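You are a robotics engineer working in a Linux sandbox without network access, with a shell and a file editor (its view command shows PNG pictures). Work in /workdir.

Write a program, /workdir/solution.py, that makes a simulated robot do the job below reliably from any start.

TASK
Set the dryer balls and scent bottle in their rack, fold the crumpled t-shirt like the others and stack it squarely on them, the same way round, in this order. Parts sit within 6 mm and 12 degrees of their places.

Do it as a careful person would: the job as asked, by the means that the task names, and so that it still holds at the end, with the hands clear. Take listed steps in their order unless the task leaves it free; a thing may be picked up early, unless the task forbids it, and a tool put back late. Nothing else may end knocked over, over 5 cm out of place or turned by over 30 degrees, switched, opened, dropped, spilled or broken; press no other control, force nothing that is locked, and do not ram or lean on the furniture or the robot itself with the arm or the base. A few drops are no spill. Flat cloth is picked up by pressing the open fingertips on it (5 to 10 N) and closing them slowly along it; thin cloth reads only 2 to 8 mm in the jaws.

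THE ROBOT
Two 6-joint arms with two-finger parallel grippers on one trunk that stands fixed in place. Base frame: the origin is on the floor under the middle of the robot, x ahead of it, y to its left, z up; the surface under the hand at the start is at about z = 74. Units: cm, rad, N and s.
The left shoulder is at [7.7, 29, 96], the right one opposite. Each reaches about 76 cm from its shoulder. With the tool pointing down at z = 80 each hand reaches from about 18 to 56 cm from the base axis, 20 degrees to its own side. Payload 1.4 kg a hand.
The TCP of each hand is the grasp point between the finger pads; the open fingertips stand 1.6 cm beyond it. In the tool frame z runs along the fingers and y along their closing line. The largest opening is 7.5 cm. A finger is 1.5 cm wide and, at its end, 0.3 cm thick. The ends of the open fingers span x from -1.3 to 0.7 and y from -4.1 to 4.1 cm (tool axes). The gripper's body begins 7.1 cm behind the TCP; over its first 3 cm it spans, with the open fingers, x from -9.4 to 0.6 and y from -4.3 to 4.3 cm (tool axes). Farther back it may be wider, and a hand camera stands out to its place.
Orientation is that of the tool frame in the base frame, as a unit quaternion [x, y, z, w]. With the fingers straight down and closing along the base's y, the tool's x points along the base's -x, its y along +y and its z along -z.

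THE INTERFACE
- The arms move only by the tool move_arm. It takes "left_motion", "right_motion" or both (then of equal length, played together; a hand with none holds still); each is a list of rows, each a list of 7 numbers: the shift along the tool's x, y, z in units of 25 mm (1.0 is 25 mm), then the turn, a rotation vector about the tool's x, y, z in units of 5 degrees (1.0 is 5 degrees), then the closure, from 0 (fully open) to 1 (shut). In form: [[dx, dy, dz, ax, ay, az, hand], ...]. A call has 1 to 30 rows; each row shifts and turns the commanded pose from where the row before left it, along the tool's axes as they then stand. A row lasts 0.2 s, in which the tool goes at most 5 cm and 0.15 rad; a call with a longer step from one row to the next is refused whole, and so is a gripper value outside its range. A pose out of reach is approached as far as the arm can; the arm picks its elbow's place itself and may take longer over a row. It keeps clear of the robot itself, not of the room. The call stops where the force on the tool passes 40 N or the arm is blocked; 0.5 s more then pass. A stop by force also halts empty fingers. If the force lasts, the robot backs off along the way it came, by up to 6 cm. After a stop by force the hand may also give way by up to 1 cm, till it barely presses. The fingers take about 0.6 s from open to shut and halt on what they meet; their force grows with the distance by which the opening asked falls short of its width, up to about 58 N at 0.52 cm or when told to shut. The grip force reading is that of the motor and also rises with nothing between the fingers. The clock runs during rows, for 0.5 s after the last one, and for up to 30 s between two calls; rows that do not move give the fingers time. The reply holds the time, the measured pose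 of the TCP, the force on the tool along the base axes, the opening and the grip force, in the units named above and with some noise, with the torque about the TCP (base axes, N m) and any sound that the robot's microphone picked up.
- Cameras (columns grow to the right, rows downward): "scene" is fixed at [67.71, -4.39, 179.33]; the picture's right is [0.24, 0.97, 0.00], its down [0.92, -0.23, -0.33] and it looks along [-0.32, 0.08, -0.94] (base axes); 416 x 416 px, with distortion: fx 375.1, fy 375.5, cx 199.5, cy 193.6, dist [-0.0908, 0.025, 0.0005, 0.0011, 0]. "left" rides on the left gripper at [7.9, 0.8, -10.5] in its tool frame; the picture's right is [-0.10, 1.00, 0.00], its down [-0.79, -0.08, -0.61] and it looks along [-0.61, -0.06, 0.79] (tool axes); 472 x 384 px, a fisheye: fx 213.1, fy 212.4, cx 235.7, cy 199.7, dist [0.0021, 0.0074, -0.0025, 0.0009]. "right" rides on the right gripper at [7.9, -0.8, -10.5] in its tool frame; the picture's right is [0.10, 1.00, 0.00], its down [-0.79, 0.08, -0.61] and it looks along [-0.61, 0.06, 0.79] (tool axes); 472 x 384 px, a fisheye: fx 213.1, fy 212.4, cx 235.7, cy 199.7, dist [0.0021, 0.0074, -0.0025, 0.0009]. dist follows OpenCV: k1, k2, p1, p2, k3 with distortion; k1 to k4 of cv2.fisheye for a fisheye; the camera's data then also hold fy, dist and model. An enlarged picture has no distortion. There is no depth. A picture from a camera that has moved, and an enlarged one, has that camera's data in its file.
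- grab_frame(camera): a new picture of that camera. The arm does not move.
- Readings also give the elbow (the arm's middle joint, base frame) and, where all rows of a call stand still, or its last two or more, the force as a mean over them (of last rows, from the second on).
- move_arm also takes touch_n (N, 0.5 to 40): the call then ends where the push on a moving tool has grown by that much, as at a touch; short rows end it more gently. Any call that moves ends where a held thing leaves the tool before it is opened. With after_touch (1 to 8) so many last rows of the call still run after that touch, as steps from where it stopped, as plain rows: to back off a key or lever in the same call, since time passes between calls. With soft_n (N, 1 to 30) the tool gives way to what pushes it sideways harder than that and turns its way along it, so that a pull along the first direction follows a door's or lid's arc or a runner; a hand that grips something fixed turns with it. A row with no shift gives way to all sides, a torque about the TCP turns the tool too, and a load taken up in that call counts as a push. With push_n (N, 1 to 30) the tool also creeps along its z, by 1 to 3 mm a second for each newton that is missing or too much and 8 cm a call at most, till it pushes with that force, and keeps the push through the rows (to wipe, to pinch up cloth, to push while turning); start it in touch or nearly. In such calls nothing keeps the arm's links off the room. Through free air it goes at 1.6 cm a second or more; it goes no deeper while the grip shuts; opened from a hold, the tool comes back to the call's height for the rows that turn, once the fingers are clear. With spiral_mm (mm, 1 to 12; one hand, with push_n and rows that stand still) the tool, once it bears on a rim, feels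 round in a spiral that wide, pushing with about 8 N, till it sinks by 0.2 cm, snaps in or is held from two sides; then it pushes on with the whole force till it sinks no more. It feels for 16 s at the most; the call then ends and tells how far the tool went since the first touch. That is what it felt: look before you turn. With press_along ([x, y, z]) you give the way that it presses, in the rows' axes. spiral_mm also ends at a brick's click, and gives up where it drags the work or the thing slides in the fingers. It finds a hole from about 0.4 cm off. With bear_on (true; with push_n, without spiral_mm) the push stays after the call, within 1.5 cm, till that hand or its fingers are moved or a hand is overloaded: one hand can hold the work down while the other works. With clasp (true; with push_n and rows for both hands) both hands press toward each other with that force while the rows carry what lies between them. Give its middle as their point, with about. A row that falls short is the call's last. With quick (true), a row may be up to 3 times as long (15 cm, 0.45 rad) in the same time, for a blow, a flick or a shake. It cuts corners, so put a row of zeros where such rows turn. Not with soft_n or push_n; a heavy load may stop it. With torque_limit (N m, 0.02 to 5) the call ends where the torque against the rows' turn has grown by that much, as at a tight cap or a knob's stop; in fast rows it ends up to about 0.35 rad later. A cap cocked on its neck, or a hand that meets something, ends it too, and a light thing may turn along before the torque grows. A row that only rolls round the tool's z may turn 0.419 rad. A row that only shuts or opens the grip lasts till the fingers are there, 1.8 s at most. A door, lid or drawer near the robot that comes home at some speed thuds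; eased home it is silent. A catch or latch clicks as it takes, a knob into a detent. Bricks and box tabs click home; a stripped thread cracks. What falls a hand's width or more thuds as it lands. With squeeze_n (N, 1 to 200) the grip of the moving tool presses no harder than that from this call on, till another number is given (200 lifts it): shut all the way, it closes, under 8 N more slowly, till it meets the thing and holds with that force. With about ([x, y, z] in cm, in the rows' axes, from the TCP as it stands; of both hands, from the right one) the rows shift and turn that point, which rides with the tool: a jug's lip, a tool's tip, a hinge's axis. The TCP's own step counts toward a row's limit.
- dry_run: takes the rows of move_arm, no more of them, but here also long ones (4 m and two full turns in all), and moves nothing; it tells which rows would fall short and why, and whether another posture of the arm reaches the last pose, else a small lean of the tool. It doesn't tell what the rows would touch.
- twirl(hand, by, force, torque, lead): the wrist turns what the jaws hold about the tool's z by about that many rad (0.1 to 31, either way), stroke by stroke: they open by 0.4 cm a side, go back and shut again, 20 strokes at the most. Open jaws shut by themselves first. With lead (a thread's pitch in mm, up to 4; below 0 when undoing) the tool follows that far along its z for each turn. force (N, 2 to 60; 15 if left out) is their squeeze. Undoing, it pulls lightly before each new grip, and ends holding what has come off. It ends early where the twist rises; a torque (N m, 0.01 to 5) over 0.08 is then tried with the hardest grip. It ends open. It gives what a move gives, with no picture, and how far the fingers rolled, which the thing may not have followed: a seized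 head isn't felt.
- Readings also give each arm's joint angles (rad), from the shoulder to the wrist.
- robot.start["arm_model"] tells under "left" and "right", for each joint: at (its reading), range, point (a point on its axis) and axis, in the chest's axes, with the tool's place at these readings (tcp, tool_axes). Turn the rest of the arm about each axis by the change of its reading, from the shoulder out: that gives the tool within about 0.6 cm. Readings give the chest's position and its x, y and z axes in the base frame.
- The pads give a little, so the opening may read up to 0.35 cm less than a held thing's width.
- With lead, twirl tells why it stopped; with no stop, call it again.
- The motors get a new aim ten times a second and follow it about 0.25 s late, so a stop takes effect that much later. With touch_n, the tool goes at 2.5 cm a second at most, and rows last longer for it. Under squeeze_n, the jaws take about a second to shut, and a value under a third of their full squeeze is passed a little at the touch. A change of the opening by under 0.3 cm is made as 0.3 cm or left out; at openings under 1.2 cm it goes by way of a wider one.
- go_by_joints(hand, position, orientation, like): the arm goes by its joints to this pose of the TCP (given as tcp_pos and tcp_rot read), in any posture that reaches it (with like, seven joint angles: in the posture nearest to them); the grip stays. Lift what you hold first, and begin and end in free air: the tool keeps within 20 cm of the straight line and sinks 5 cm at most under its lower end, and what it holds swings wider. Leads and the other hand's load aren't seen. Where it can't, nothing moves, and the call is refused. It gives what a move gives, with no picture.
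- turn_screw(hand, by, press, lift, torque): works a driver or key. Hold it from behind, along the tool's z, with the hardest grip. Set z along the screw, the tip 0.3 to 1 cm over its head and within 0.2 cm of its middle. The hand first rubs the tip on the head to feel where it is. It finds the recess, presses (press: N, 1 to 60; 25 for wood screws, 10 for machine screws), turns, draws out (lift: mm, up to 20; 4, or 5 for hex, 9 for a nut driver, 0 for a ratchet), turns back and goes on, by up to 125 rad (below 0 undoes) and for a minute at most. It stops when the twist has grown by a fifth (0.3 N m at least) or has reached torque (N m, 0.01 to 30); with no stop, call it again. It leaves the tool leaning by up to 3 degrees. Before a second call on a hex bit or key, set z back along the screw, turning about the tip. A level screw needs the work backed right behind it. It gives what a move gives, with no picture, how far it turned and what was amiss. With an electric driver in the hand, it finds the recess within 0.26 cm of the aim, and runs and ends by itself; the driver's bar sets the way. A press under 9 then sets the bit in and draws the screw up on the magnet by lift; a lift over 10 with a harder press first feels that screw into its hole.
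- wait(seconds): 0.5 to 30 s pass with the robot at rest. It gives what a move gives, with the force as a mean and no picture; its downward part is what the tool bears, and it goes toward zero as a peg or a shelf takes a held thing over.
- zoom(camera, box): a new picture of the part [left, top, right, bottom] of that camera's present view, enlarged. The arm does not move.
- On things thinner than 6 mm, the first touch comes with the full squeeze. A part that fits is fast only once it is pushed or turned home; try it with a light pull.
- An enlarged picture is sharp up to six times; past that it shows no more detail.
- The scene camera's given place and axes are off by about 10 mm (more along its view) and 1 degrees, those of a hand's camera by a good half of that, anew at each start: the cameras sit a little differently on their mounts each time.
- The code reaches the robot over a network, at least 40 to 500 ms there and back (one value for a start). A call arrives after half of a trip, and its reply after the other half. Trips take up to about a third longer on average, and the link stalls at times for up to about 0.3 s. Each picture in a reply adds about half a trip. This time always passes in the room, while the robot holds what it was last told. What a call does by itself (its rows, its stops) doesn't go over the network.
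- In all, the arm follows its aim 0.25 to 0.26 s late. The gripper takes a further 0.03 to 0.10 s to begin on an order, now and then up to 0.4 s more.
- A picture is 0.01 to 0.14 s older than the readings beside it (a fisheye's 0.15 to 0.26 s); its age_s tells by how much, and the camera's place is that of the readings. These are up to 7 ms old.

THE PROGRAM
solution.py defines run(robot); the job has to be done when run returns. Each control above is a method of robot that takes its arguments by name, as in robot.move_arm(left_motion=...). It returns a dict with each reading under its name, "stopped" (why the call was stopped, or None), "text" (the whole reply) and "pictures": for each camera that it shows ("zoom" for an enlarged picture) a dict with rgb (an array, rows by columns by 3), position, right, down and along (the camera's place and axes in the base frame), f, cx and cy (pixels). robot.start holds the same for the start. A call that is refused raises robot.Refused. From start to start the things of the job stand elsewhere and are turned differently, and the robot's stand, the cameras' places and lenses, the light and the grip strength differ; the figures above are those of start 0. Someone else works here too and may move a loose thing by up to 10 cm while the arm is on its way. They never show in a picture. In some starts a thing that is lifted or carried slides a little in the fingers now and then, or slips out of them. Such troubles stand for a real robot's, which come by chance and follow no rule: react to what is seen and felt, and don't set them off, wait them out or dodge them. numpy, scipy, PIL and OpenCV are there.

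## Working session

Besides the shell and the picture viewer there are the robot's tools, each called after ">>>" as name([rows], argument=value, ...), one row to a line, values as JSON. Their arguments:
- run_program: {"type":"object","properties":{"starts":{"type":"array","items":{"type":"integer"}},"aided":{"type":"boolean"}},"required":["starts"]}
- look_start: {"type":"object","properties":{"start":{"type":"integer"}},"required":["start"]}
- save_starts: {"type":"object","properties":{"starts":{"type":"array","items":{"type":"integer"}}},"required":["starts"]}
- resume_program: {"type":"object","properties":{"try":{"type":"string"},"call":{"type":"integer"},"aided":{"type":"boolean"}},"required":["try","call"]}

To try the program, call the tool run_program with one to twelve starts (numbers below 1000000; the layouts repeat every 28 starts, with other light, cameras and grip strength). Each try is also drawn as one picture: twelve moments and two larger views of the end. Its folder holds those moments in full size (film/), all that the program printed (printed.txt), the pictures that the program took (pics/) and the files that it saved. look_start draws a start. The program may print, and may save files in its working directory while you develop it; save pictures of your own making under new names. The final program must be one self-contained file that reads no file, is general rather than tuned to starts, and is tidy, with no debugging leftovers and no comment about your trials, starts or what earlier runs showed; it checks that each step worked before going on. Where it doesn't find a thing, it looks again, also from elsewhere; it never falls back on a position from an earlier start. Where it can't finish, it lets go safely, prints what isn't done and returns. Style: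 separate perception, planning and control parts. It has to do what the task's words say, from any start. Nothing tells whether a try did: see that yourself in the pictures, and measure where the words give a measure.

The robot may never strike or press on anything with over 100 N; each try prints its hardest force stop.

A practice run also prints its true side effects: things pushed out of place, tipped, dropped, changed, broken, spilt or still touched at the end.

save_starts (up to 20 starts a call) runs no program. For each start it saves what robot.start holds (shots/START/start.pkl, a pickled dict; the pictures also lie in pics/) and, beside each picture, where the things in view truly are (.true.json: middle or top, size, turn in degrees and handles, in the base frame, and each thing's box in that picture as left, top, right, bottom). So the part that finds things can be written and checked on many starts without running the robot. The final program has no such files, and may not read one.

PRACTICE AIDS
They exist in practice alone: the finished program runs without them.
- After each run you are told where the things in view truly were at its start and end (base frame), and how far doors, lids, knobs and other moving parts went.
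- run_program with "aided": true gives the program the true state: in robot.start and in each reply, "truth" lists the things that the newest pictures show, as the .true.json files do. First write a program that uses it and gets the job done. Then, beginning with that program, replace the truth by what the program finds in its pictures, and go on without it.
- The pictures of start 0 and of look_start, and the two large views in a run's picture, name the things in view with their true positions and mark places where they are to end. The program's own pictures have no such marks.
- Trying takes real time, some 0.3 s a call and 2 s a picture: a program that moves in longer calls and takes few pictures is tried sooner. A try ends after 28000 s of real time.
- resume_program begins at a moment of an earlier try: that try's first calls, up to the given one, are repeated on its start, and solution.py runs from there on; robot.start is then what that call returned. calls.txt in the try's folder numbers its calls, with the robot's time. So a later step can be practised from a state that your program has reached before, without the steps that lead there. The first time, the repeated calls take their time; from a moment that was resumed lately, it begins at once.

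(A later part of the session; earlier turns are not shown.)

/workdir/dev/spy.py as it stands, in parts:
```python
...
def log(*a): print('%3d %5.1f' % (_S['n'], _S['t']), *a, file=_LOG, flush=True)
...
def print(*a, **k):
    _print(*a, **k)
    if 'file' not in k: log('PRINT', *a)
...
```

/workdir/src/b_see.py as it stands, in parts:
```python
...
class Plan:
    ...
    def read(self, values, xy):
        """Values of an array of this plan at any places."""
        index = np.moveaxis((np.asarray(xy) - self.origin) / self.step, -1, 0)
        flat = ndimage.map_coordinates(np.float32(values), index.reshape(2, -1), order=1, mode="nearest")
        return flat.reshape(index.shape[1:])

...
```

View /workdir/view/a.png

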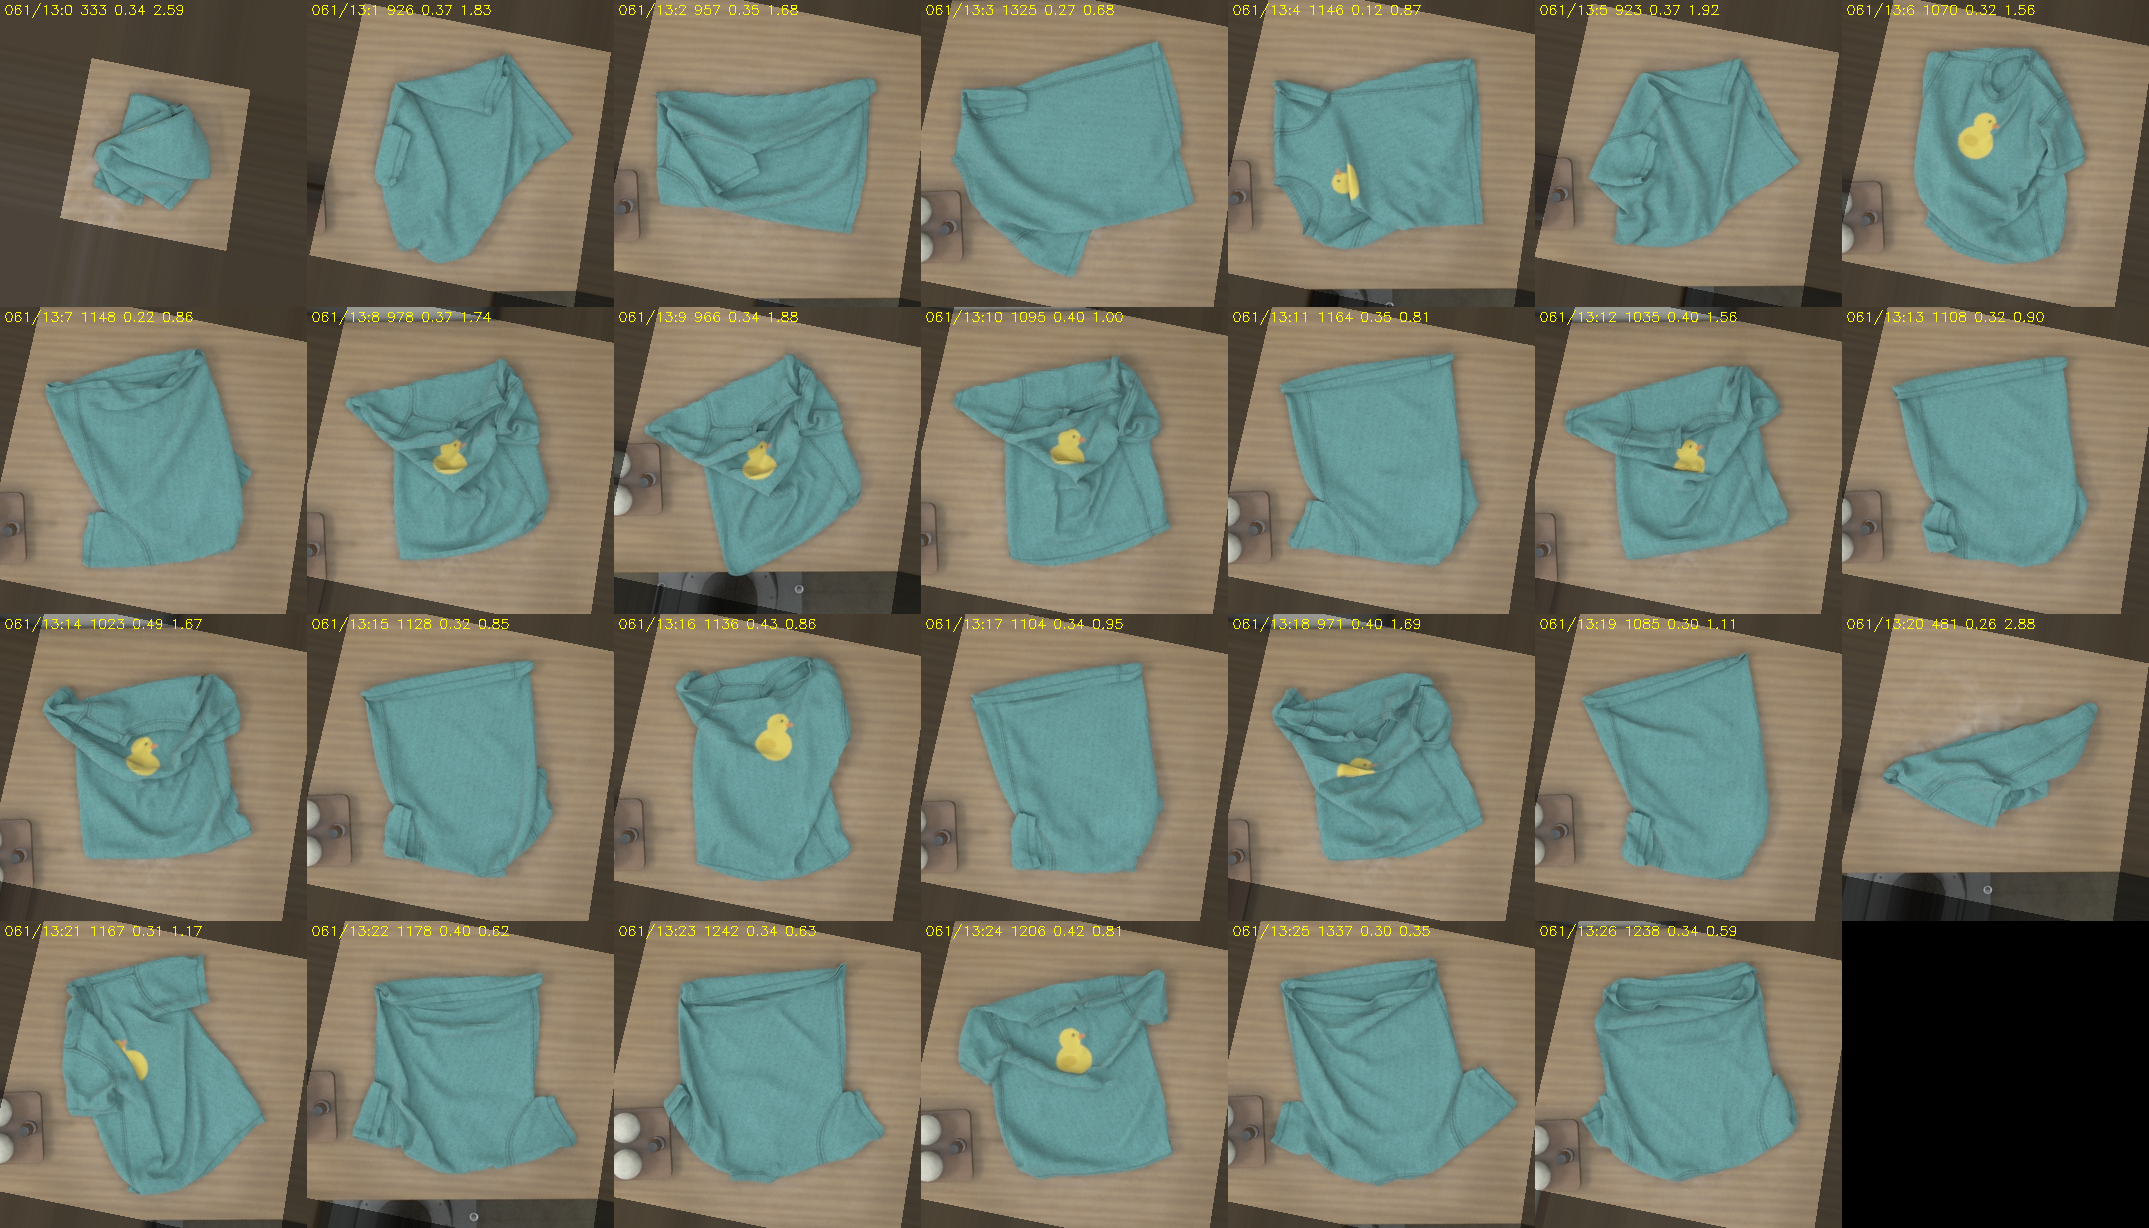

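```bash
cd /workdir && for s in 10 25 27 21 15; do echo "== $s"; grep -n -B7 -A4 "STOP" runs/061_start$s/log.txt | cut -c1-330 | head -60; done
```

```text
== 10
132-354 481.4    gap 2.9 margin 1.3
133-354 481.4    half [29.1 -5.7] 0.7 strip 42.9 [ 1.9  6.8  0.8 -5.9]
134-357 490.3    sight left [59.9  1.3] guess [2.8 1.1 0. ] offset [2.1 0.5 0.6] 1.00
135-358 490.3    sight right [ 60.1 -11.1] guess [-0.8  1.9 -0. ] offset [-0.3  2.1  0.4] 1.00
136-359 493.6   pinch {'left': (array([31. ,  1.1]), 260, 38, 0.4), 'right': (array([ 30. , -11.6]), 270, -24, 0.6)}
137-361 495.4    sight left [31.   1.1] guess [ 0. -0.  0.] offset [-0.5 -1.9  0.1] 0.85
138-362 495.4    sight right [ 30.  -11.6] guess [ 0.5  2.5 -0. ] offset [-0.3  1.9  0.2] 1.00
139:368 502.1    !! STOP stopped in row 1 (left hand): the force on the tool passed its limit at 40 N (the readings are from after the stop); the commanded pose is now the measured one {'left': array([30.2, -0.1, 76.7])}
140-368 502.1 PRINT Folding the shirt in half: the arm was stopped in row 1 (left hand): the force on the tool passed its limit at 40 N (the readings are from after the stop).
141-374 510.9 strip [28.9 -5.8] [-7.7 -7.8 -7.9 -8.5 -8.6 -8.4 -6.9] [8.5 8.7 8.4 9.  9.  8.1 6.5] TRUE c [49.9 -4.  74.9] open 0.45 neck [30.  -4.8 74.2] top 78.1 wall 1184
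142-374 510.9    width -8.7 9.0
143-375 510.9    gap 3.1 margin 1.3
== 25
113-288 464.0    press 1 {'left': 'lag 1.1 F 15', 'right': 'lag 1.0 F 14'}
114-289 464.0    miss left [ 0.2  0.6 -0. ] 1.00 z 73.6
115-290 464.0    miss right [0.3 0.1 0. ] 0.93 z 73.6
116-291 471.3    shut [0.0, 0.05]
117-298 478.7    press 2 {'left': 'lag 1.1 F 15', 'right': 'lag 1.1 F 12'}
118-299 478.7    miss left [-0.1  0.5 -0. ] 1.00 z 73.6
119-300 478.7    miss right [-0.6 -0.1 -0. ] 1.00 z 73.6
120:301 481.2    !! STOP stopped in row 1 (right hand): the force on the tool passed its limit at 40 N (the readings are from after the stop); the commanded pose is now the measured one {'left': array([28.1,  6.6, 75.2]), 'right': array([28.4, -5.8, 75.8])}
121-301 481.2    shut [1.98, 1.93]
122-307 488.0    press 1 {'left': 'lag 1.0 F 12', 'right': 'lag 1.0 F 6'}
123-308 488.0    miss left [-2. -0.  0.] 1.00 z 73.8
124-309 488.0    miss right [-2.3 -1.1  0. ] 0.67 z 74.0
125-317 497.5    press 2 {'left': 'lag 1.1 F 22', 'right': 'lag 1.0 F 19'}
126-318 497.5    miss left [ 0.1 -0.2  0. ] 1.00 z 73.7
127-319 497.5    miss right [ 0.4  1.6 -0. ] 1.00 z 73.7
128-325 505.1    press 2 {'right': 'lag 1.0 F 18'}
129-326 505.1    miss right [-0.3 -0.1 -0. ] 0.94 z 73.7
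130:327 506.9    !! STOP stopped in row 1 (right hand): the force on the tool passed its limit at 40 N (the readings are from after the stop); the commanded pose is now the measured one {'left': array([25.9,  7.5, 75.2]), 'right': array([25.6, -6. , 75.7])}
131-327 506.9    shut [2.0, 1.96]
132-327 506.9 PRINT Folding the shirt in half: the left hand holds no cloth.
133-334 517.2 strip [23.9 -1. ] [-8.4 -7.7 -7.6 -7.4 -7.1 -6.8 -6.9] [7.  6.8 6.6 6.4 5.7 7.7 7.6] TRUE c [44.4 -1.7 75.1] open 0.39 neck [25.4 -1.4 74.2] top 78.1 wall 1165
134-334 517.2    width -8.3 9.0
--
138-339 525.2    sight right [53.6 -7.7] guess [ 0.1 -0.3  0. ] offset [ 0.3 -0.6  0.1] 0.96
139-340 529.2   pinch {'left': (array([24.3,  4.5]), 69, -38, 0.4), 'right': (array([26.1, -7.7]), 99, 38, 0.5)}
140-342 531.2    sight left [24.3  4.5] guess [-0.5  2.1 -0. ] offset [ 0.6 -0.1 -0.4] 1.00
141-343 531.2    sight right [26.1 -7.7] guess [-1.5  0.1 -0. ] offset [ 0.4 -0.5 -0.1] 1.00
142-348 538.0    press 1 {'left': 'lag 1.1 F 20', 'right': 'lag 1.2 F 18'}
143-349 538.0    miss left [ 0.1  0.3 -0. ] 1.00 z 73.7
144-350 538.0    miss right [-0.1 -0.1  0. ] 1.00 z 73.9
145:351 540.7    !! STOP stopped in row 1 (left hand): the force on the tool passed its limit at 40 N (the readings are from after the stop); the commanded pose is now the measured one {'left': array([24.8,  4.4, 75.7]), 'right': array([27.9, -7.2, 75.8])}
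146-351 540.7    shut [2.07, 0.67]
147-358 547.9    press 1 {'left': 'lag 0.9 F 15'}
148-359 547.9    miss left [0.1 0.1 0. ] 1.00 z 73.8
149-360 554.4    shut [0.0]
--
159-380 585.2    sight right [53.4 -6.8] guess [ 0.3 -0.5  0. ] offset [ 0.2 -0.3  0.3] 1.00
160-381 589.2   pinch {'left': (array([24.4,  4.8]), 239, 38, 0.1), 'right': (array([25.3, -6.5]), 289, -24, 0.8)}
161-383 591.1    sight left [24.4  4.8] guess [ 0.7  0.2 -0. ] offset [ 1.   1.7 -0.2] 1.00
162-384 591.1    sight right [25.3 -6.5] guess [ 0.   0.1 -0. ] offset [ 0.1 -0.2 -0. ] 1.00
163-388 596.8    press 1 {'left': 'lag 1.2 F 15', 'right': 'lag 1.0 F 10'}
164-389 596.8    miss left [ 0.3  0.3 -0. ] 1.00 z 73.8
165-390 596.8    miss right [ 0.3 -0.1  0. ] 0.87 z 73.7
166:391 599.6    !! STOP stopped in row 1 (left hand): the force on the tool passed its limit at 40 N (the readings are from after the stop); the commanded pose is now the measured one {'left': array([25.5,  6.7, 75.4]), 'right': array([24.9, -6. , 75.8])}
167-391 599.6    shut [1.7, 0.0]
168-398 607.1    press 2 {'left': 'lag 1.1 F 10', 'right': 'lag 1.0 F 10'}
169-399 607.1    miss left [-0.2  0.3 -0. ] 1.00 z 73.9
170-400 607.1    miss right [-1.1 -0.9 -0. ] 0.73 z 73.6
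== 27
114-302 441.1    sight left [ 28.1 -10.7] guess [-0.4 -0.4  0. ] offset [-0.3 -1.3  0. ] 0.88
115-303 441.1    sight right [ 28.7 -24.1] guess [ 0.5  2.2 -0. ] offset [ 0.4  2.3 -0.2] 1.00
116-309 448.0    press 1 {'left': 'lag 2.7 F 11', 'right': 'lag 1.1 F 17'}
117-310 448.0    miss left [-0.1  1.3 -0. ] 1.00 z 75.0
118-311 448.0    miss right [-0.1 -0.3  0. ] 0.80 z 73.9
119-318 455.9    press 1 {'left': 'lag 1.3 F 5'}
120-319 455.9    miss left [-0.1  0.2 -0. ] 1.00 z 75.1
121:320 457.5    !! STOP stopped in row 1 (right hand): the force on the tool passed its limit at 40 N (the readings are from after the stop); the commanded pose is now the measured one {'left': array([ 28.4, -11.5,  77. ]), 'right': array([ 29.2, -21.1,  76. ])}
122-320 457.5    shut [1.43, 1.5]
123-321 459.7    carried {'left': (array([ 0. ,  0.2, -1. ]), 0.0), 'right': (array([-0.4,  0.2, -0.8]), 0.26)}
124-321 459.7 PRINT Folding the shirt in half: the left hand holds no cloth.
125-324 463.2    passage [3.9, 4.1] enough 4.0
== 21
75-225 337.6    miss left [-0.  -0.1 -0. ] 0.93 z 74.0
76-226 340.5    shut [0.23]
77-227 343.6    carried {'left': (array([ 0.3,  0.2, -0.2]), 0.23)}
78-228 343.6    crease 7.9 held [38.3  2.1] [35 36 38 39 41] [8.3 7.6 7.  7.  6.6]
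79-233 351.4 strip [33.1 -0.4] [-17.3 -18.9 -20.1 -16.6 -16.6 -15.8 -14.8] [12.5 19.8 22.3 12.8  9.9  8.4  7.9] TRUE c [54.3 -1.4 74.6] open 0.79 neck [34.6 -0.4 74.2] top 77.3 wall 620
80-233 351.4   pinch {'right': (array([ 69. , -15.3]), 0, 41, 0.1)}
81-235 356.6    sight right [ 69.  -15.3] guess [0.  1.5 0. ] offset [ 4.3  1.3 -0. ] 1.00
82:236 358.8    !! STOP stopped in row 2 (right hand): the force on the tool passed its limit at 40 N (the readings are from after the stop); the commanded pose is now the measured one {'right': array([ 71.4, -13.8,  77.5])}
83-236 358.8 PRINT Folding a side in: the arm was stopped in row 2 (right hand): the force on the tool passed its limit at 40 N (the readings are from after the stop).
84-242 366.1 strip [33.1 -0.4] [-17.3 -18.9 -20.1 -16.6 -16.4 -15.9 -14.8] [12.  19.8 22.3 12.8 10.1  8.6  8.1] TRUE c [54.3 -1.4 74.6] open 0.79 neck [34.6 -0.4 74.2] top 77.3 wall 640
85-242 366.1   pinch {'right': (array([ 69. , -15.4]), 0, 41, 0.2)}
86-244 371.1    sight right [ 69.  -15.4] guess [0.  1.5 0. ] offset [3.5 1.2 0.3] 1.00
== 15
283-577 1055.4   hold corners long
284-577 1055.4   pinch {'left': (array([32.5, -8.9]), 277, 38, 0.4), 'right': (array([ 33.2, -19.4]), -74, -24, 0.7)}
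285-579 1066.3    sight left [32.5 -8.9] guess [ 1.4  0.6 -0. ] offset [-0.2  0.1  0.2] 1.00
286-580 1066.3    sight right [ 33.2 -19.4] guess [ 0.6  0.7 -0. ] offset [ 0.9  0.9 -0.3] 1.00
287-584 1073.4    press 0 {'left': 'lag 2.2 F 14', 'right': 'lag 1.0 F 8'}
288-585 1073.4    miss left [ 0.   0.8 -0. ] 1.00 z 74.4
289-586 1073.4    miss right [-0.1 -0.1  0. ] 1.00 z 73.9
290:587 1076.9    !! STOP stopped in row 1 (left hand): the force on the tool passed its limit at 40 N (the readings are from after the stop); the commanded pose is now the measured one {'left': array([32.2, -9. , 76.3]), 'right': array([ 34. , -17.8,  76. ])}
291-587 1076.9    shut [0.17, 0.53]
292-588 1080.7    carried {'left': (array([ 0.3, -0.2, -0.2]), 0.2), 'right': (array([-0.1,  0.4, -0.3]), 0.2)}
293-589 1082.2    carried {'left': (array([ 0.5, -2.8,  0.2]), 0.2), 'right': (array([-0.7,  1.6,  0.3]), 0.2)}
294-589 1082.2    taut at 11.930313221264207
```

```bash
cd /workdir && cat src/a_head.py src/f_control.py
```

```text
"""Rack the dryer balls and the scent bottle, fold the t-shirt and stack it on the pile.

The file has five parts: geometry, perception, planning, control and the job itself.
Lengths are in cm and angles in degrees, in the robot's base frame, unless a name says otherwise.
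"""
import contextlib
import itertools
import math
import re
import time
from collections import namedtuple

import cv2
import numpy as np
from scipy import ndimage
from scipy.optimize import least_squares
from scipy.spatial.transform import Rotation

SIDE = {"left": 1.0, "right": -1.0}
OTHER = {"left": "right", "right": "left"}
TABLE_Z = 74.0
UP = np.array([0.0, 0.0, 1.0])

BALL_RADIUS = 2.6
BALL_Z = TABLE_Z + BALL_RADIUS
SEATED_BALL_Z = TABLE_Z + 3.5
BOTTLE_RADIUS, BOTTLE_HEIGHT = 1.2, 6.4
CAP_RADIUS, CAP_FOOT = 0.9, 4.7

RACK_SIZE = (13.2, 24.4)
RACK_Z = TABLE_Z + 1.8
SEATS = np.array([(u, v) for v in (-8.8, -2.1, 4.6) for u in (-3.4, 3.4)])
SEAT_RADIUS = 2.0
SOCKET = np.array([0.0, 10.2])
SOCKET_RADIUS, SOCKET_DEPTH = 1.35, 1.3

PILE_SIZE = (22.9, 18.9)
PILE_Z = TABLE_Z + 4.2


class Trouble(Exception):
    """A step did not work out."""


class Spoiled(Exception):
    """The shirt does not lie as it should, and has to be spread out anew."""


# ----------------------------------------------------------------------------------------------
# Geometry
# ----------------------------------------------------------------------------------------------

def unit(angle):
    return np.array([math.cos(math.radians(angle)), math.sin(math.radians(angle))])


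def angle_of(vector):
    return math.degrees(math.atan2(vector[1], vector[0]))


def wrap(angle, period=360.0):
    return (angle + period / 2) % period - period / 2


def length(vector):
    return np.linalg.norm(vector, axis=-1)


def first(items):
    return items[0]


def last(items):
    return items[-1]


def at(xy, z):
    """Points of the plane, raised to the height z."""
    xy = np.asarray(xy, float)[..., :2]
    return np.concatenate([xy, np.broadcast_to(z, xy.shape[:-1])[..., None]], axis=-1)


class Frame:
    """A place and a heading on the table."""

    def __init__(self, origin, heading):
        self.origin, self.heading = np.array(origin[:2], float), float(heading)
        self.axes = np.array([unit(heading), unit(heading + 90)])

    def world(self, local):
        return self.origin + np.asarray(local, float) @ self.axes

    def local(self, world):
        return (np.asarray(world, float)[..., :2] - self.origin) @ self.axes.T

    def distance(self, world, size):
        """Signed distance of points from the rectangle of this size round the origin."""
        beyond = np.abs(self.local(world)) - np.array(size) / 2
        return length(np.maximum(beyond, 0)) + np.minimum(beyond.max(axis=-1), 0)


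def turn_about(vector):
    """The rotation matrix of a rotation vector in rad."""
    return cv2.Rodrigues(np.asarray(vector, float))[0]


def attitude(yaw, lean=(0.0, 0.0)):
    """A hand pointing down, closing along yaw + 90, its fingers leaning toward the vector lean."""
    c, s = unit(yaw)
    upright = np.array([[-c, -s, 0.0], [-s, c, 0.0], [0.0, 0.0, -1.0]])
    return turn_about(np.radians([lean[1], -lean[0], 0.0])) @ upright


def yaw_and_lean(rot):
    """The inverse of attitude."""
    fingers = rot[:, 2]
    lean = unit(angle_of(fingers)) * math.degrees(math.acos(min(1.0, max(-1.0, -fingers[2]))))
    upright = turn_about(np.radians([-lean[1], lean[0], 0.0])) @ rot
    return angle_of(-upright[:, 0]), lean


Pose = namedtuple("Pose", "pos rot")

JOINT_LOW = (-2.583, -1.536, 0.5, -1.536, 0.035, -2.059)
JOINT_HIGH = (3.019, 2.059, 3.054, 1.536, 3.107, 2.059)
UPPER_ARM, FOREARM, WRIST_LINK, ELBOW_BEND = 26.4, 25.225, 7.4, 0.2402
WRIST = np.array([-4.4, 0.0, -16.63])
FINGERTIP, HAND_CAMERA = np.array([-0.3, 0.0, 1.6]), np.array([7.9, 0.0, -10.5])


def arm_base(hand):
    return np.array([6.0, 30.0 * SIDE[hand]])


def bearing(hand, point):
    return angle_of(np.asarray(point)[:2] - arm_base(hand))


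def stretch(hand, point):
    """How far a point lies from the arm's upright axis."""
    return length(np.asarray(point)[..., :2] - arm_base(hand))


def joints(hand, pose):
    """The joint angles (rad) that give this pose, or None if it is too far."""
    side = SIDE[hand]
    wx, wy, wz = (pose.pos + pose.rot @ WRIST - (6.0, 30.0 * side, 96.0)).tolist()
    swing = math.atan2(wy, wx)
    c, s = math.cos(swing), math.sin(swing)
    (xx, yx, zx), (xy, yy, zy), (_, _, zz) = pose.rot.tolist()
    pitch = math.atan2(zx * c + zy * s, zz) % (2 * math.pi)
    out = math.hypot(wx, wy) - 2.0 - WRIST_LINK * math.sin(pitch)
    up = wz - WRIST_LINK * math.cos(pitch)
    cosine = (out ** 2 + up ** 2 - UPPER_ARM ** 2 - FOREARM ** 2) / (2 * UPPER_ARM * FOREARM)
    if abs(cosine) >= 1:
        return None
    bend = math.acos(cosine)
    shoulder = math.atan2(out, up) - math.atan2(FOREARM * math.sin(bend), UPPER_ARM + FOREARM * cosine)
    elbow = bend + ELBOW_BEND
    sway = math.asin(max(-1.0, min(1.0, zy * c - zx * s)))
    roll = math.atan2(xy * c - xx * s, yy * c - yx * s)
    return -side * swing, shoulder, elbow, pitch - shoulder - elbow, math.pi / 2 + side * sway, -side * roll


def body_gap(pose):
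    """The free space between a hand and the robot's stand, trunk and shoulders."""
    centres, radii = hand_balls(pose)
    x, y, z = centres.T
    stand = np.maximum(x - 18.3, np.maximum(z - 86.3, np.abs(y) - 44.0)) + STAND_ALLOWANCES
    trunk = np.maximum(x - np.interp(z, (94.0, 99.0), (10.0, 14.5)), np.abs(y) - 20.0)
    shoulder = np.hypot(x - 7.7, np.abs(y) - 30.0) - 6.0 + np.maximum(z - 99.0, 0.0)
    return (np.minimum(np.minimum(stand, trunk), shoulder) - radii).min()


def finger_overlap(pose, opening):
    """How far the fingertips come closer to the robot's stand than it allows; above it, they may."""
    tips = pose.pos + np.array([(x, side * (opening / 2 + 0.4), 1.6) for x in (-1.3, 0.7) for side in (-1, 1)]) @ pose.rot.T
    return (16.9 - tips[:, 0]).max() - max(0.0, tips[:, 2].min() - 87.0) / 2 - max(0.0, abs(pose.pos[1]) - 48.0) / 2


def reachable(hand, pose, margin=0.06):
    """Whether the arm can take this pose, clear of its joints' ends and of the robot's body."""
    angles = joints(hand, pose)
    if angles is None or not all(lo + margin < q < hi - margin for lo, q, hi in zip(JOINT_LOW, angles, JOINT_HIGH)):
        return False
    return pose.pos[0] > 38.0 or body_gap(pose) > 25.0 * margin


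HAND_BALLS = np.array([  # x, y, z in the tool frame and radius of the balls that fill a hand
    (-1.5, 0.0, -3.5, 2.0), (-1.5, -3.0, -8.5, 2.2), (-1.5, 3.0, -8.5, 2.2), (-7.2, -2.2, -8.8, 2.2),
    (-7.2, 2.2, -8.8, 2.2), (-4.4, 0.0, -11.0, 4.6), (-4.4, 0.0, -16.6, 5.0), (8.2, 0.0, -10.8, 2.0),
    (3.5, 0.0, -13.5, 1.2)])
STAND_ALLOWANCES = np.array([1.4, 0.0, 0.0, 0.0, 0.0, 0.0, 0.0, 1.2, 0.0])  # the fingers and the camera may pass closer
HAND_CORNERS = np.array([  # the same for the parts of a hand that stand out most
    (2.2, -3.8, 0.6, 1.4), (2.2, 3.8, 0.6, 1.4), (-7.7, -2.1, -3.8, 0.7), (-7.7, 2.1, -3.8, 0.7), (0.9, -6.4, -6.0, 0.5), (0.9, 6.4, -6.0, 0.5),
    (-8.6, -5.4, -6.5, 1.2), (-8.6, 5.4, -6.5, 1.2), (-4.7, 0.0, -8.0, 2.0), (3.4, 0.0, -12.4, 0.7), (9.7, 0.0, -12.5, 0.5), (7.6, 0.0, -14.0, 0.3)])
ARM_RADII = np.array([3.65, 3.45, 5.0, 5.0, 4.5, 4.5, 4.5, 5.0])


def hand_balls(pose, balls=HAND_BALLS):
    return pose.pos + balls[:, :3] @ pose.rot.T, balls[:, 3]


def arm_balls(hand, pose, balls=HAND_BALLS):
    """Centres and radii of balls that cover the hand, the wrist and the forearm."""
    centres, radii = hand_balls(pose, balls)
    swing, shoulder, elbow, wrist = (joints(hand, pose) or (-SIDE[hand] * math.radians(bearing(hand, pose.pos)), 1.4, 0.3, 0.0))[:4]
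    out, pitch = at(unit(math.degrees(-SIDE[hand] * swing)), 0.0), shoulder + elbow + wrist
    joint = at(arm_base(hand), 96.0) + 2.0 * out + UPPER_ARM * (math.sin(shoulder) * out + math.cos(shoulder) * UP)
    middle, down = pose.pos + pose.rot @ WRIST, math.sin(pitch) * out + math.cos(pitch) * UP
    motor = middle - 6.5 * (math.cos(pitch) * out - math.sin(pitch) * UP)
    forearm = joint + np.outer((0.93, 0.7, 0.47, 0.23, 0.0), middle - WRIST_LINK * down - joint)
    return np.vstack([centres, motor, middle, middle - 6.3 * down, forearm]), np.append(radii, ARM_RADII)


def arm_gap(left, right):
    """The free space between the two arms at these poses."""
    (a, ra), (b, rb) = arm_balls("left", left, HAND_CORNERS), arm_balls("right", right, HAND_CORNERS)
    return (length(a[:, None] - b) - ra[:, None] - rb).min()


def drawn_together(left, right, by):
    """The two poses, each moved by so much along the line between the arms' nearest parts."""
    (a, ra), (b, rb) = arm_balls("left", left, HAND_CORNERS), arm_balls("right", right, HAND_CORNERS)
    i, j = np.unravel_index((length(a[:, None] - b) - ra[:, None] - rb).argmin(), (len(a), len(b)))
    way = by * (b[j] - a[i]) / length(b[j] - a[i])
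    return Pose(left.pos + way, left.rot), Pose(right.pos - way, right.rot)
# ----------------------------------------------------------------------------------------------
# Control
# ----------------------------------------------------------------------------------------------

FULL_OPENING = 7.5


class Arms:
    """Moves the hands. The rows of move_arm are relative, so it keeps track of the commanded poses."""

    def __init__(self, robot):
        self.robot, self.reading = robot, robot.start
        self.aim = {hand: self.pose(hand) for hand in SIDE}
        self.closure = {hand: 0.0 for hand in SIDE}
        self.unsure = set(SIDE)

    def pose(self, hand):
        return Pose(np.array(self.reading[hand + "_tcp_pos"]), Rotation.from_quat(self.reading[hand + "_tcp_rot"]).as_matrix())

    def opening(self, hand):
        return self.reading[hand + "_opening"]

    def load(self, hand):
        """The upward push on the hand, in N."""
        return self.reading[hand + "_ft_force"][2]

    def lag(self, hand):
        """How far the hand stays above its commanded height."""
        return self.pose(hand).pos[2] - self.aim[hand].pos[2]

    def _motions(self, rows):
        return {hand + "_motion": [[*map(float, row), self.closure[hand]] for row in rows[hand]] for hand in rows}

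    def keep_apart(self, paths, margin):
        """Whether the robot lets the two hands follow these paths together, even if each strays by margin toward the other."""
        steps = [dict(self.aim)]
        for leg in passage(self.aim, {hand: path[0] for hand, path in paths.items()}):
            steps += [{**steps[-1], **dict(zip(leg, row))} for row in list(zip(*leg.values()))[2:-1]]
        steps += [dict(zip(SIDE, drawn_together(left, right, margin))) for left, right in zip(paths["left"], paths["right"])]
        reply = self.robot.dry_run(**self._motions({hand: rows_between([step[hand] for step in steps])[:30] for hand in SIDE}))
        if "other arm" in reply["text"]: log('   dry', '%.1f' % min(map(arm_gap, *paths.values())), reply["text"][:100])  #D
        return "other arm" not in reply["text"]

    def _send(self, rows, **options):
        self.reading = self.robot.move_arm(**self._motions(rows), **options)
        if self.reading["stopped"]:
            log('   !! STOP', self.reading["stopped"], {h: self.pose(h).pos for h in rows})  #D
            self.aim.update({hand: self.pose(hand) for hand in rows})
            self.unsure.update(rows)

    def _short_row(self):
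        """The number of the row that fell short of its pose in the last call, or None."""
        notes = [value for name, value in self.reading.items() if "out of reach" in name]
        if notes: log('   !! SHORT', {k: v for k, v in self.reading.items() if "out of reach" in k}, {h: self.pose(h).pos for h in SIDE})  #D
        return min((int(number) for note in notes for number in re.findall(r"\d+", note)[:1]), default=None)

    def _off_stand(self, hand, pose):
        return shifted(pose, (np.clip(finger_overlap(pose, FULL_OPENING * (1 - self.closure[hand])), 0.0, 1.5), 0.0, 0.0))

    def move(self, paths, step=4.5):
        """Leads the hands along their paths, in step with each other. A stiff joint may block an arm; it then starts anew."""
        tracks, hitches = weave(self.aim, paths, step), 0
        while min(map(len, tracks.values())) > 1:
            parts = {hand: [self.aim[hand]] + [self._off_stand(hand, pose) for pose in track[1:31]] for hand, track in tracks.items()}
            self._send({hand: rows_between(part) for hand, part in parts.items()})
            stop = self.reading["stopped"]
            if stop and ("blocked" not in stop or hitches == 2):
                raise Trouble("the arm was " + stop.split(";")[0])
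            if stop:
                if all(length(self.aim[hand].pos - paths[hand][-1].pos) < 1.5 for hand in paths):
                    return
                row, hitches = int(re.findall(r"\d+", stop)[0]), hitches + 1
                tracks = weave(self.aim, {hand: track[row:] for hand, track in tracks.items()}, step)
                continue
            short = self._short_row()
            self.aim.update({hand: part[min(short or 30, len(part) - 1)] for hand, part in parts.items()})
            if short:
                self.unsure.update(parts)
                raise Trouble("the arm fell short of a pose")
            tracks = {hand: track[30:] for hand, track in tracks.items()}

    def shift(self, shifts, step=3.0):
        self.move({hand: [shifted(self.aim[hand], shift)] for hand, shift in shifts.items()}, step)

    def travel(self, goals, height=SAFE_Z):
        for paths in passage(self.aim, goals, height):
            self.move(paths)

    def settle(self, places, tolerance=0.3, tries=3, axes=(1, 1, 1)):
        """Moves the command on till the soft arms have truly brought their TCPs to the places."""
        for _ in range(tries):
            errors = {hand: (place - self.pose(hand).pos) * axes for hand, place in places.items()}
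            errors = {hand: error for hand, error in errors.items() if length(error) > tolerance}
            if errors:
                self.shift({hand: error * min(1.0, 4.0 / length(error)) for hand, error in errors.items()})

    def press(self, hands, height):
        """Lowers the hands, which have just come down to about this height over the table, till they bear on it.

        A far arm is softer, so it takes longer steps, and its hand would slide outward."""
        stretches = {hand: stretch(hand, self.aim[hand].pos) for hand in hands}
        self.shift({hand: at(np.interp(far, (45.0, 66.0), (0.0, -0.8)) * unit(bearing(hand, self.aim[hand].pos)),
                             np.interp(far, (36.0, 48.0), (0.35, -0.3)) - height) for hand, far in stretches.items()}, 0.6)
        full = {hand: np.interp(far, (40.0, 54.0), (0.7, 1.1)) for hand, far in stretches.items()}
        steps = dict(full)
        for n in range(6):
            before = {hand: self.pose(hand).pos[2] for hand in steps}
            self.shift({hand: -step * UP for hand, step in steps.items()}, 1.2)
            sunk = {hand: before[hand] - self.pose(hand).pos[2] for hand in steps}
            lacks = {hand: max(1.55 * full[hand] - self.lag(hand), 0.5 * (sunk[hand] > 0.45 * steps[hand])) for hand in steps}
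            steps = {hand: np.clip(lack, 0.35, full[hand]) for hand, lack in lacks.items() if lack > 0.15}
            if not steps:
                break
        log('   press', n, {h: 'lag %.1f F %.0f' % (self.lag(h), self.load(h)) for h in hands})  #D

    def plan_opening(self, hands, opening):
        """Has the fingers go to this opening with the next move."""
        self.closure.update({hand: round(1 - opening / FULL_OPENING, 3) for hand in hands})

    def set_opening(self, hands, opening, **options):
        self.plan_opening(hands, opening)
        self._send({hand: np.zeros((1, 6)) for hand in hands}, **options)

    def shut(self, hands, force):
        self.set_opening(hands, 0.0, squeeze_n=force)

    def let_go_gently(self):
        """Lowers whatever a hand holds till it touches something, and opens."""
        for hand in SIDE:
            if self.closure[hand] == 1:
                for _ in range(4):
                    track = [raised(self.aim[hand], -1.2 * row) for row in range(11)]
                    self.aim[hand] = track[-1]
                    self._send({hand: rows_between(track)}, touch_n=15.0)
                    if self.reading["stopped"] or self._short_row():
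                        break
                self.set_opening([hand], self.opening(hand) + 2.0)

    def park(self, hands=tuple(SIDE)):
        """Takes the hands out of the way and out of the scene camera's view: together, or else one after the other."""
        for group in (hands, *([hand] for hand in hands)):
            away = {hand: park_pose(hand) for hand in group if length(self.aim[hand].pos - park_pose(hand).pos) > 0.5}
            try:
                if away:
                    self.travel(away)
            except Trouble as trouble:
                print(f"Clearing the table: {trouble}.")
        low = {hand: (SAFE_Z + 5.0 - self.aim[hand].pos[2]) * UP for hand in self.unsure & set(hands) if self.aim[hand].pos[2] < SAFE_Z + 4.0}
        if low:
            with contextlib.suppress(Trouble):
                self.shift(low)
        for hand in self.unsure & set(hands):
            pose = park_pose(hand)
            try:
                self.reading = self.robot.go_by_joints(hand=hand, position=pose.pos.tolist(),
                                                       orientation=Rotation.from_matrix(pose.rot).as_quat().tolist(),
                                                       like=list(self.reading[hand + "_joint angles"]))
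            except self.robot.Refused as refusal:
                print(f"Clearing the table: {refusal}.")
            else:
                self.aim[hand] = pose
                self.unsure.discard(hand)
```

```bash
cd /workdir && cat dev/spy.py; cat dev/lib.py; ls runs/061_start25 | head -30; sed -n 286,303p runs/061_start25/calls.txt | cut -c1-300
```

```text
import time, pickle
np.set_printoptions(precision=1, suppress=True, linewidth=200)
_LOG = open('log.txt', 'a'); _S = {'t': 0, 'truth': [], 'n': 0, 'cap': 1300, 'T0': time.time()}
def log(*a): print('%3d %5.1f' % (_S['n'], _S['t']), *a, file=_LOG, flush=True)
def tr(name, p):
    T = [np.array(t['centre']) for t in _S['truth'] if name in t['name']]
    return 'true-seen %s' % (min(T, key=lambda c: length(c - p)) - p) if T else ''
class spy:
    def __init__(s, robot): s.r = robot; s.start = robot.start; s.Refused = robot.Refused
    def __getattr__(s, n):
        def call(**k):
            r = getattr(s.r, n)(**k); _S['n'] += 1; _S['t'] = r.get('time_s', _S['t'])
            if _S['t'] > _S['cap']: raise TimeoutError('cap')
            if r.get('pictures'): _S['truth'] = r.get('truth', [])
            return r
        return call
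_print = print
def print(*a, **k):
    _print(*a, **k)
    if 'file' not in k: log('PRINT', *a)
def keep(view, wood):
    d = {k: v for k, v in vars(view).items() if k not in ('tone', 'lit')}
    if d['tool'] is not None: d['tool'] = tuple(d['tool'])
    pickle.dump((_S['n'], d, wood, _S['truth']), open('views.pkl', 'ab'))
def tb():
    R = [t for t in _S['truth'] if 'rack' in t['name']]; B = [t for t in _S['truth'] if 'bottle' in t['name']]
    if not R or not B: return ''
    c = np.array(B[0]['centre']); s = min((at(Frame(R[0]['centre'], R[0]['yaw'] + k).world(SOCKET), RACK_Z + 3.2) for k in (0, 180)), key=lambda p: length(p - c))
    return 'TRUE middle-socket %s tilt %s' % (c - s, B[0]['tilt'])
def _shirt(): return next((t for t in _S['truth'] if 'lies_open' in t), None)
def _pile(): return max((t for t in _S['truth'] if 'folded' in t['name'] and 'lies_open' not in t), key=lambda t: t['centre'][2], default=None)
def ts():
    t = _shirt()
    return 'TRUE c %s open %.2f neck %s top %.1f wall %.0f' % (np.array(t['centre']), t['lies_open'], np.array(t['neck']), t['top_z'], time.time() - _S['T0']) if t else ''
def tp(F):
    t = _pile()
    return 'TRUE-seen %s %.1f' % (np.array(t['centre'][:2]) - F.origin, wrap(t['yaw'] + 90 - F.heading)) if t else ''
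def te():
    t, p = _shirt(), _pile()
    if not t or not p: return ''
    F = Frame(p['centre'], p['yaw'] + 90)
    return 'ON PILE centre %s neck %s corners %s hem %s' % (F.local(t['centre']), F.local(t['neck']), F.local(t['corners']).ravel(), F.local(t['own_corners'][:2]).ravel())
def lit(x):
    if isinstance(x, Frame): return 'Frame(%r, %r)' % (x.origin.tolist(), x.heading)
    if isinstance(x, np.ndarray): return 'np.array(%r, %r).reshape(%r)' % (x.tolist(), x.dtype.name, x.shape)
    if isinstance(x, np.generic): return repr(x.item())
    if isinstance(x, dict): return '{%s}' % ', '.join('%r: %s' % (k, lit(v)) for k, v in x.items())
    if hasattr(x, '_fields'): return '%s(%s)' % (type(x).__name__, ', '.join(map(lit, x)))
    if isinstance(x, list): return '[%s]' % ', '.join(map(lit, x))
    if isinstance(x, tuple): return '(%s,)' % ', '.join(map(lit, x)) if x else '()'
    return repr(x)
def mark(name, f):
    skip = ('robot', 'reading', 'arms', 'eyes', 'place', 'hands', 'site', 'racking', 'scene_camera', 'chance')
    state = {k: {n: v for n, v in vars(o).items() if n not in skip} for k, o in dict(place=f.place, arms=f.arms, eyes=f.eyes, hands=f.hands, fold=f).items()}
    open('marks.txt', 'a').write('%s %d %s\n' % (name, _S['n'], lit(state)))
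def restore(robot, n, state):
    _S['n'] = n; robot = spy(robot); place = Workplace.__new__(Workplace); arms = place.arms = Arms.__new__(Arms); eyes = place.eyes = Eyes.__new__(Eyes)
    arms.robot = eyes.robot = robot; eyes.arms = arms; arms.reading = robot.wait(seconds=.5); eyes.scene_camera = View(robot.grab_frame(camera='scene')['pictures']['scene'])
    f = Folding(place, Racking(place)); place.bottle_axis, place.bottle_handled = UP, True
    for k, o in dict(place=place, arms=arms, eyes=eyes, hands=f.hands, fold=f).items(): vars(o).update(state[k])
    f.site = Site(place.table, place.rack, place.pile, eyes.scene())
    return f
_run = run
def run(robot):
    try: _run(robot)
    except Exception as e:
        import traceback; t = traceback.extract_tb(e.__traceback__); print('CRASH', repr(e), [(f.name, f.lineno) for f in t[-4:]])
import glob,numpy as np
np.set_printoptions(precision=2,suppress=True,linewidth=220)
for _f in sorted(glob.glob('/workdir/src/*.py')): exec(compile(open(_f).read(),_f,'exec'))
import cam,pickle,json,time
def show(plan,*marks,vals=None,s=1):
    L=np.stack([plan.light+plan.warm/3-plan.green/3,plan.light+plan.warm/3+plan.green*2/3,plan.light-plan.warm*2/3-plan.green/3],-1)+np.array([4.95,4.77,4.5])
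    im=np.clip(np.exp(L),0,255).astype(np.uint8) if vals is None else np.repeat(np.uint8(np.clip(vals,0,1)*255)[...,None],3,-1)
    im[~plan.seen]//=3; im=cv2.resize(im,None,fx=s,fy=s)
    for k,m in enumerate(marks):
        for q in np.reshape(m,(-1,2)):
            i,j=((q-plan.origin)/plan.step+.5)*s; cv2.circle(im,(int(j),int(i)),2,[(255,0,0),(0,0,255),(255,255,0),(255,0,255)][k%4],-1)
    return im[::-1,::-1].copy()
def handview(i,e,h):
    s=cam.load(i); tool=Pose(np.array(s[h+'_tcp_pos']),Rotation.from_quat(s[h+'_tcp_rot']).as_matrix())
    v=View(s['pictures'][h]); ME=mount_error(v,tool); W=wood_tone(v)
    tool=Pose(*e['pose'][h]); v=View(e['pic'],W); v.position=v.position+tool.rot@ME; v.tool=tool; v.opening=e['opening'][h]
    return v
def draw(v,rgb,*sets,s=2,box=None):
    im=cv2.resize((255*(rgb/255.)**.75).astype(np.uint8),None,fx=s,fy=s,interpolation=cv2.INTER_CUBIC)
    for k,P in enumerate(sets):
        for u in v.pixels(P).reshape(-1,2):
            if np.abs(u).max()<2000: cv2.circle(im,tuple(np.int32((u+.5)*s)),1,[(0,255,0),(255,0,0),(0,0,255)][k],-1)
    return im
log=lambda *a:None
def views(run):
    out={}; f=open('/workdir/runs/'+run.replace('/','_start')+'/views.pkl','rb')
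    while True:
        try: r=pickle.load(f); out[r[0]]=r
        except EOFError: return out
def getview(run,call):
    V=views(run); n,d,wood,truth=V[max(k for k in V if k<=call)]; p=cam.loadpic(cam.picfile(run,n)); v=View(p,wood); vars(v).update(d); v.rgb=p['rgb']; v.truth=truth
    if v.tool is not None: v.tool=Pose(*v.tool)
    return v

def zoomview(run,call):
    V=views(run); return getview(run,max(k for k in V if k<=call and V[k][1]['tool'] is None and 'zoom' in cam.picfile(run,k)))
def looks(run): return [l for l in open('/workdir/runs/'+run.replace('/','_start')+'/log.txt') if re.search(r'^\d+ +[\d.]+ shirt \[',l)]
calls.txt
film
film.png
log.txt
marks.txt
pics
printed.txt
solution.py
views.pkl
286 462.1 s move_arm
287 463.1 s move_arm
288 464.0 s move_arm
289 464.6 s grab_frame
290 465.4 s grab_frame
291 471.3 s move_arm
292 472.4 s move_arm
293 473.8 s move_arm
294 474.7 s move_arm
295 476.0 s move_arm
296 476.9 s move_arm
297 477.8 s move_arm
298 478.7 s move_arm
299 479.3 s grab_frame
300 480.1 s grab_frame
301 481.2 s move_arm
302 482.3 s move_arm
303 483.7 s move_arm
```

```bash
cd /workdir && cat > dev/t52.py <<'E'
import re,glob,sys
for f in sorted(glob.glob('/workdir/runs/0[56][0-9]_start*/log.txt')):
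    if int(f.split('/')[3][:3])<57: continue
    L=open(f).read().splitlines()
    for i,l in enumerate(L):
        if re.search(r' half \[',l):
            j=next((j for j in range(i+1,min(i+14,len(L))) if "pinch {'left'" in L[j]),None)
            if j is None or any(' half [' in L[k] for k in range(i+1,j)): continue
            p=re.findall(r'array\(\[ *([-\d.]+) *, *([-\d.]+) *\]\), (-?\d+), (-?\d+)',L[j])
            out=[]
            for k in range(j+1,len(L)):
                m=L[k]
                if 'carried' in m or 'PRINT' in m: break
                if 'press' in m: out.append('/'.join(a+'F'+b for a,b in re.findall(r'lag ([-\d.]+) F (-?\d+)',m)))
                if 'STOP' in m: out.append('STOP')
                if 'shut' in m: out.append(m.split('shut')[1].strip())
            print(f.split('/')[3].replace('_start','/').ljust(7),' '.join('(%s,%s) %s t%s'%q for q in p).ljust(52),' '.join(out))
E
python dev/t52.py
```

```text
060/0   (28.9,3.5) 267 t31 (29.8,-10.) 277 t-24              1.0F8/1.0F7 [0.14, 0.24]
060/11  (28.9,-4.1) 253 t38 (26.7,-16.2) 273 t-24            1.3F9/1.1F15 [0.0, 0.23] 1.2F8 [0.22]
060/13  (31.,-14.7) 277 t31 (32.5,-28.7) 277 t-24            4.3F11/1.1F10 1.8F5 1.4F5 [0.2, 0.25]
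060/16  (31.8,-16.) 274 t38 (34.1,-29.) 294 t-24             1.9F9/1.1F6 [0.26, 0.16]
060/18  (29.1,-17.) 272 t38 (32.3,-29.4) 292 t-24            2.4F12/1.2F7 [0.17, 0.21]
060/2   (29.,-18.7) 283 t38 (32.7,-30.7) 293 t-24            2.1F9/1.0F9 [0.19, 0.15]
060/20  (26.9,-17.7) 267 t38 (30.1,-29.2) 287 t-31           1.6F7/1.1F8 [0.0, 0.16] 1.6F7 [0.23]
060/22  (27.2,7.5) 266 t38 (29.3,-3.6) 286 t-24              1.5F15/1.1F9 [0.0, 0.1] 1.3F15 [0.2]
060/3   (31.6,2.6) 262 t31 (33.2,-11.1) 282 t-24             1.0F18/1.1F7 STOP [0.17, 0.21]
060/7   (27.8,0.6) 264 t38 (27.8,-12.) 274 t-24              1.0F9/1.2F11 [0.18, 0.18]
060/9   (27.7,4.) 260 t38 (27.7,-8.4) 280 t-24               1.1F12/1.2F15 [0.0, 0.16] 1.0F10 [0.32]
061/10  (31.,1.1) 260 t38 (30.,-11.6) 270 t-24               STOP
061/10  (30.8,1.) 260 t38 (29.8,-11.8) 270 t-24              1.5F9/2.4F11 [0.22, 0.22]
061/11  (27.7,-0.6) 261 t31 (28.7,-14.8) 281 t-24            1.6F7/1.0F17 [0.09, 0.22] 1.5F4 [0.32]
061/12  (33.3,1.2) 262 t31 (33.4,-12.2) 272 t-24             1.2F6/1.1F11 1.3F8 [0.38, 0.21]
061/15  (33.,-18.5) 274 t31 (37.3,-30.8) 294 t-24            2.8F10/1.2F6 [0.0, 0.2] 1.7F5 1.7F5 [0.25]
061/16  (33.3,-17.5) 271 t31 (35.9,-30.4) 281 t-24           3.0F11/1.2F8 1.7F5 [0.02, 0.22] 1.7F7 [0.26]
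061/2   (28.9,-17.7) 277 t31 (32.8,-31.1) 287 t-24           2.6F9/1.0F7 [0.0, 0.25] 1.8F6 [0.4]
061/21  (34.3,5.6) 80 t-24 (34.2,-7.3) 100 t38               1.2F8/1.4F9 [0.0, 0.0] 1.2F8/1.0F6 [0.25, 0.23]
061/25  (26.9,4.6) 259 t38 (27.2,-6.9) 279 t-24              1.1F15/1.0F14 [0.0, 0.05] 1.1F15/1.1F12 STOP [1.98, 1.93] 1.0F12/1.0F6 1.1F22/1.0F19 1.0F18 STOP [2.0, 1.96]
061/25  (24.3,4.5) 69 t-38 (26.1,-7.7) 99 t38                1.1F20/1.2F18 STOP [2.07, 0.67] 0.9F15 [0.0] 1.2F18 [0.0]
061/25  (24.4,4.8) 239 t38 (25.3,-6.5) 289 t-24              1.2F15/1.0F10 STOP [1.7, 0.0] 1.1F10/1.0F10 1.0F13 [0.35, 0.16]
061/25  (36.4,-25.5) 313 t41 (50.1,-28.9) 343 t24            2.9F8/1.3F4 1.6F1/1.5F6 1.7F5/1.2F5 [0.23, 0.0] 1.8F3
061/25  (35.9,-26.2) 313 t41 (49.6,-29.4) 373 t24            2.9F4/1.3F5 [0.25, 0.0]
061/27  (28.1,-10.7) 263 t31 (28.7,-24.1) 273 t-24           2.7F11/1.1F17 1.3F5 STOP [1.43, 1.5]
061/5   (30.1,-28.6) 300 t38 (36.4,-40.1) 300 t-31           4.5F8/1.4F6 [0.14, 0.22]
061/8   (28.9,-10.4) 272 t38 (31.3,-22.2) 282 t-24           1.9F13/1.0F8 [0.0, 0.0] 1.5F4/1.2F8 [0.0, 0.22] 1.3F8 [0.38]
```

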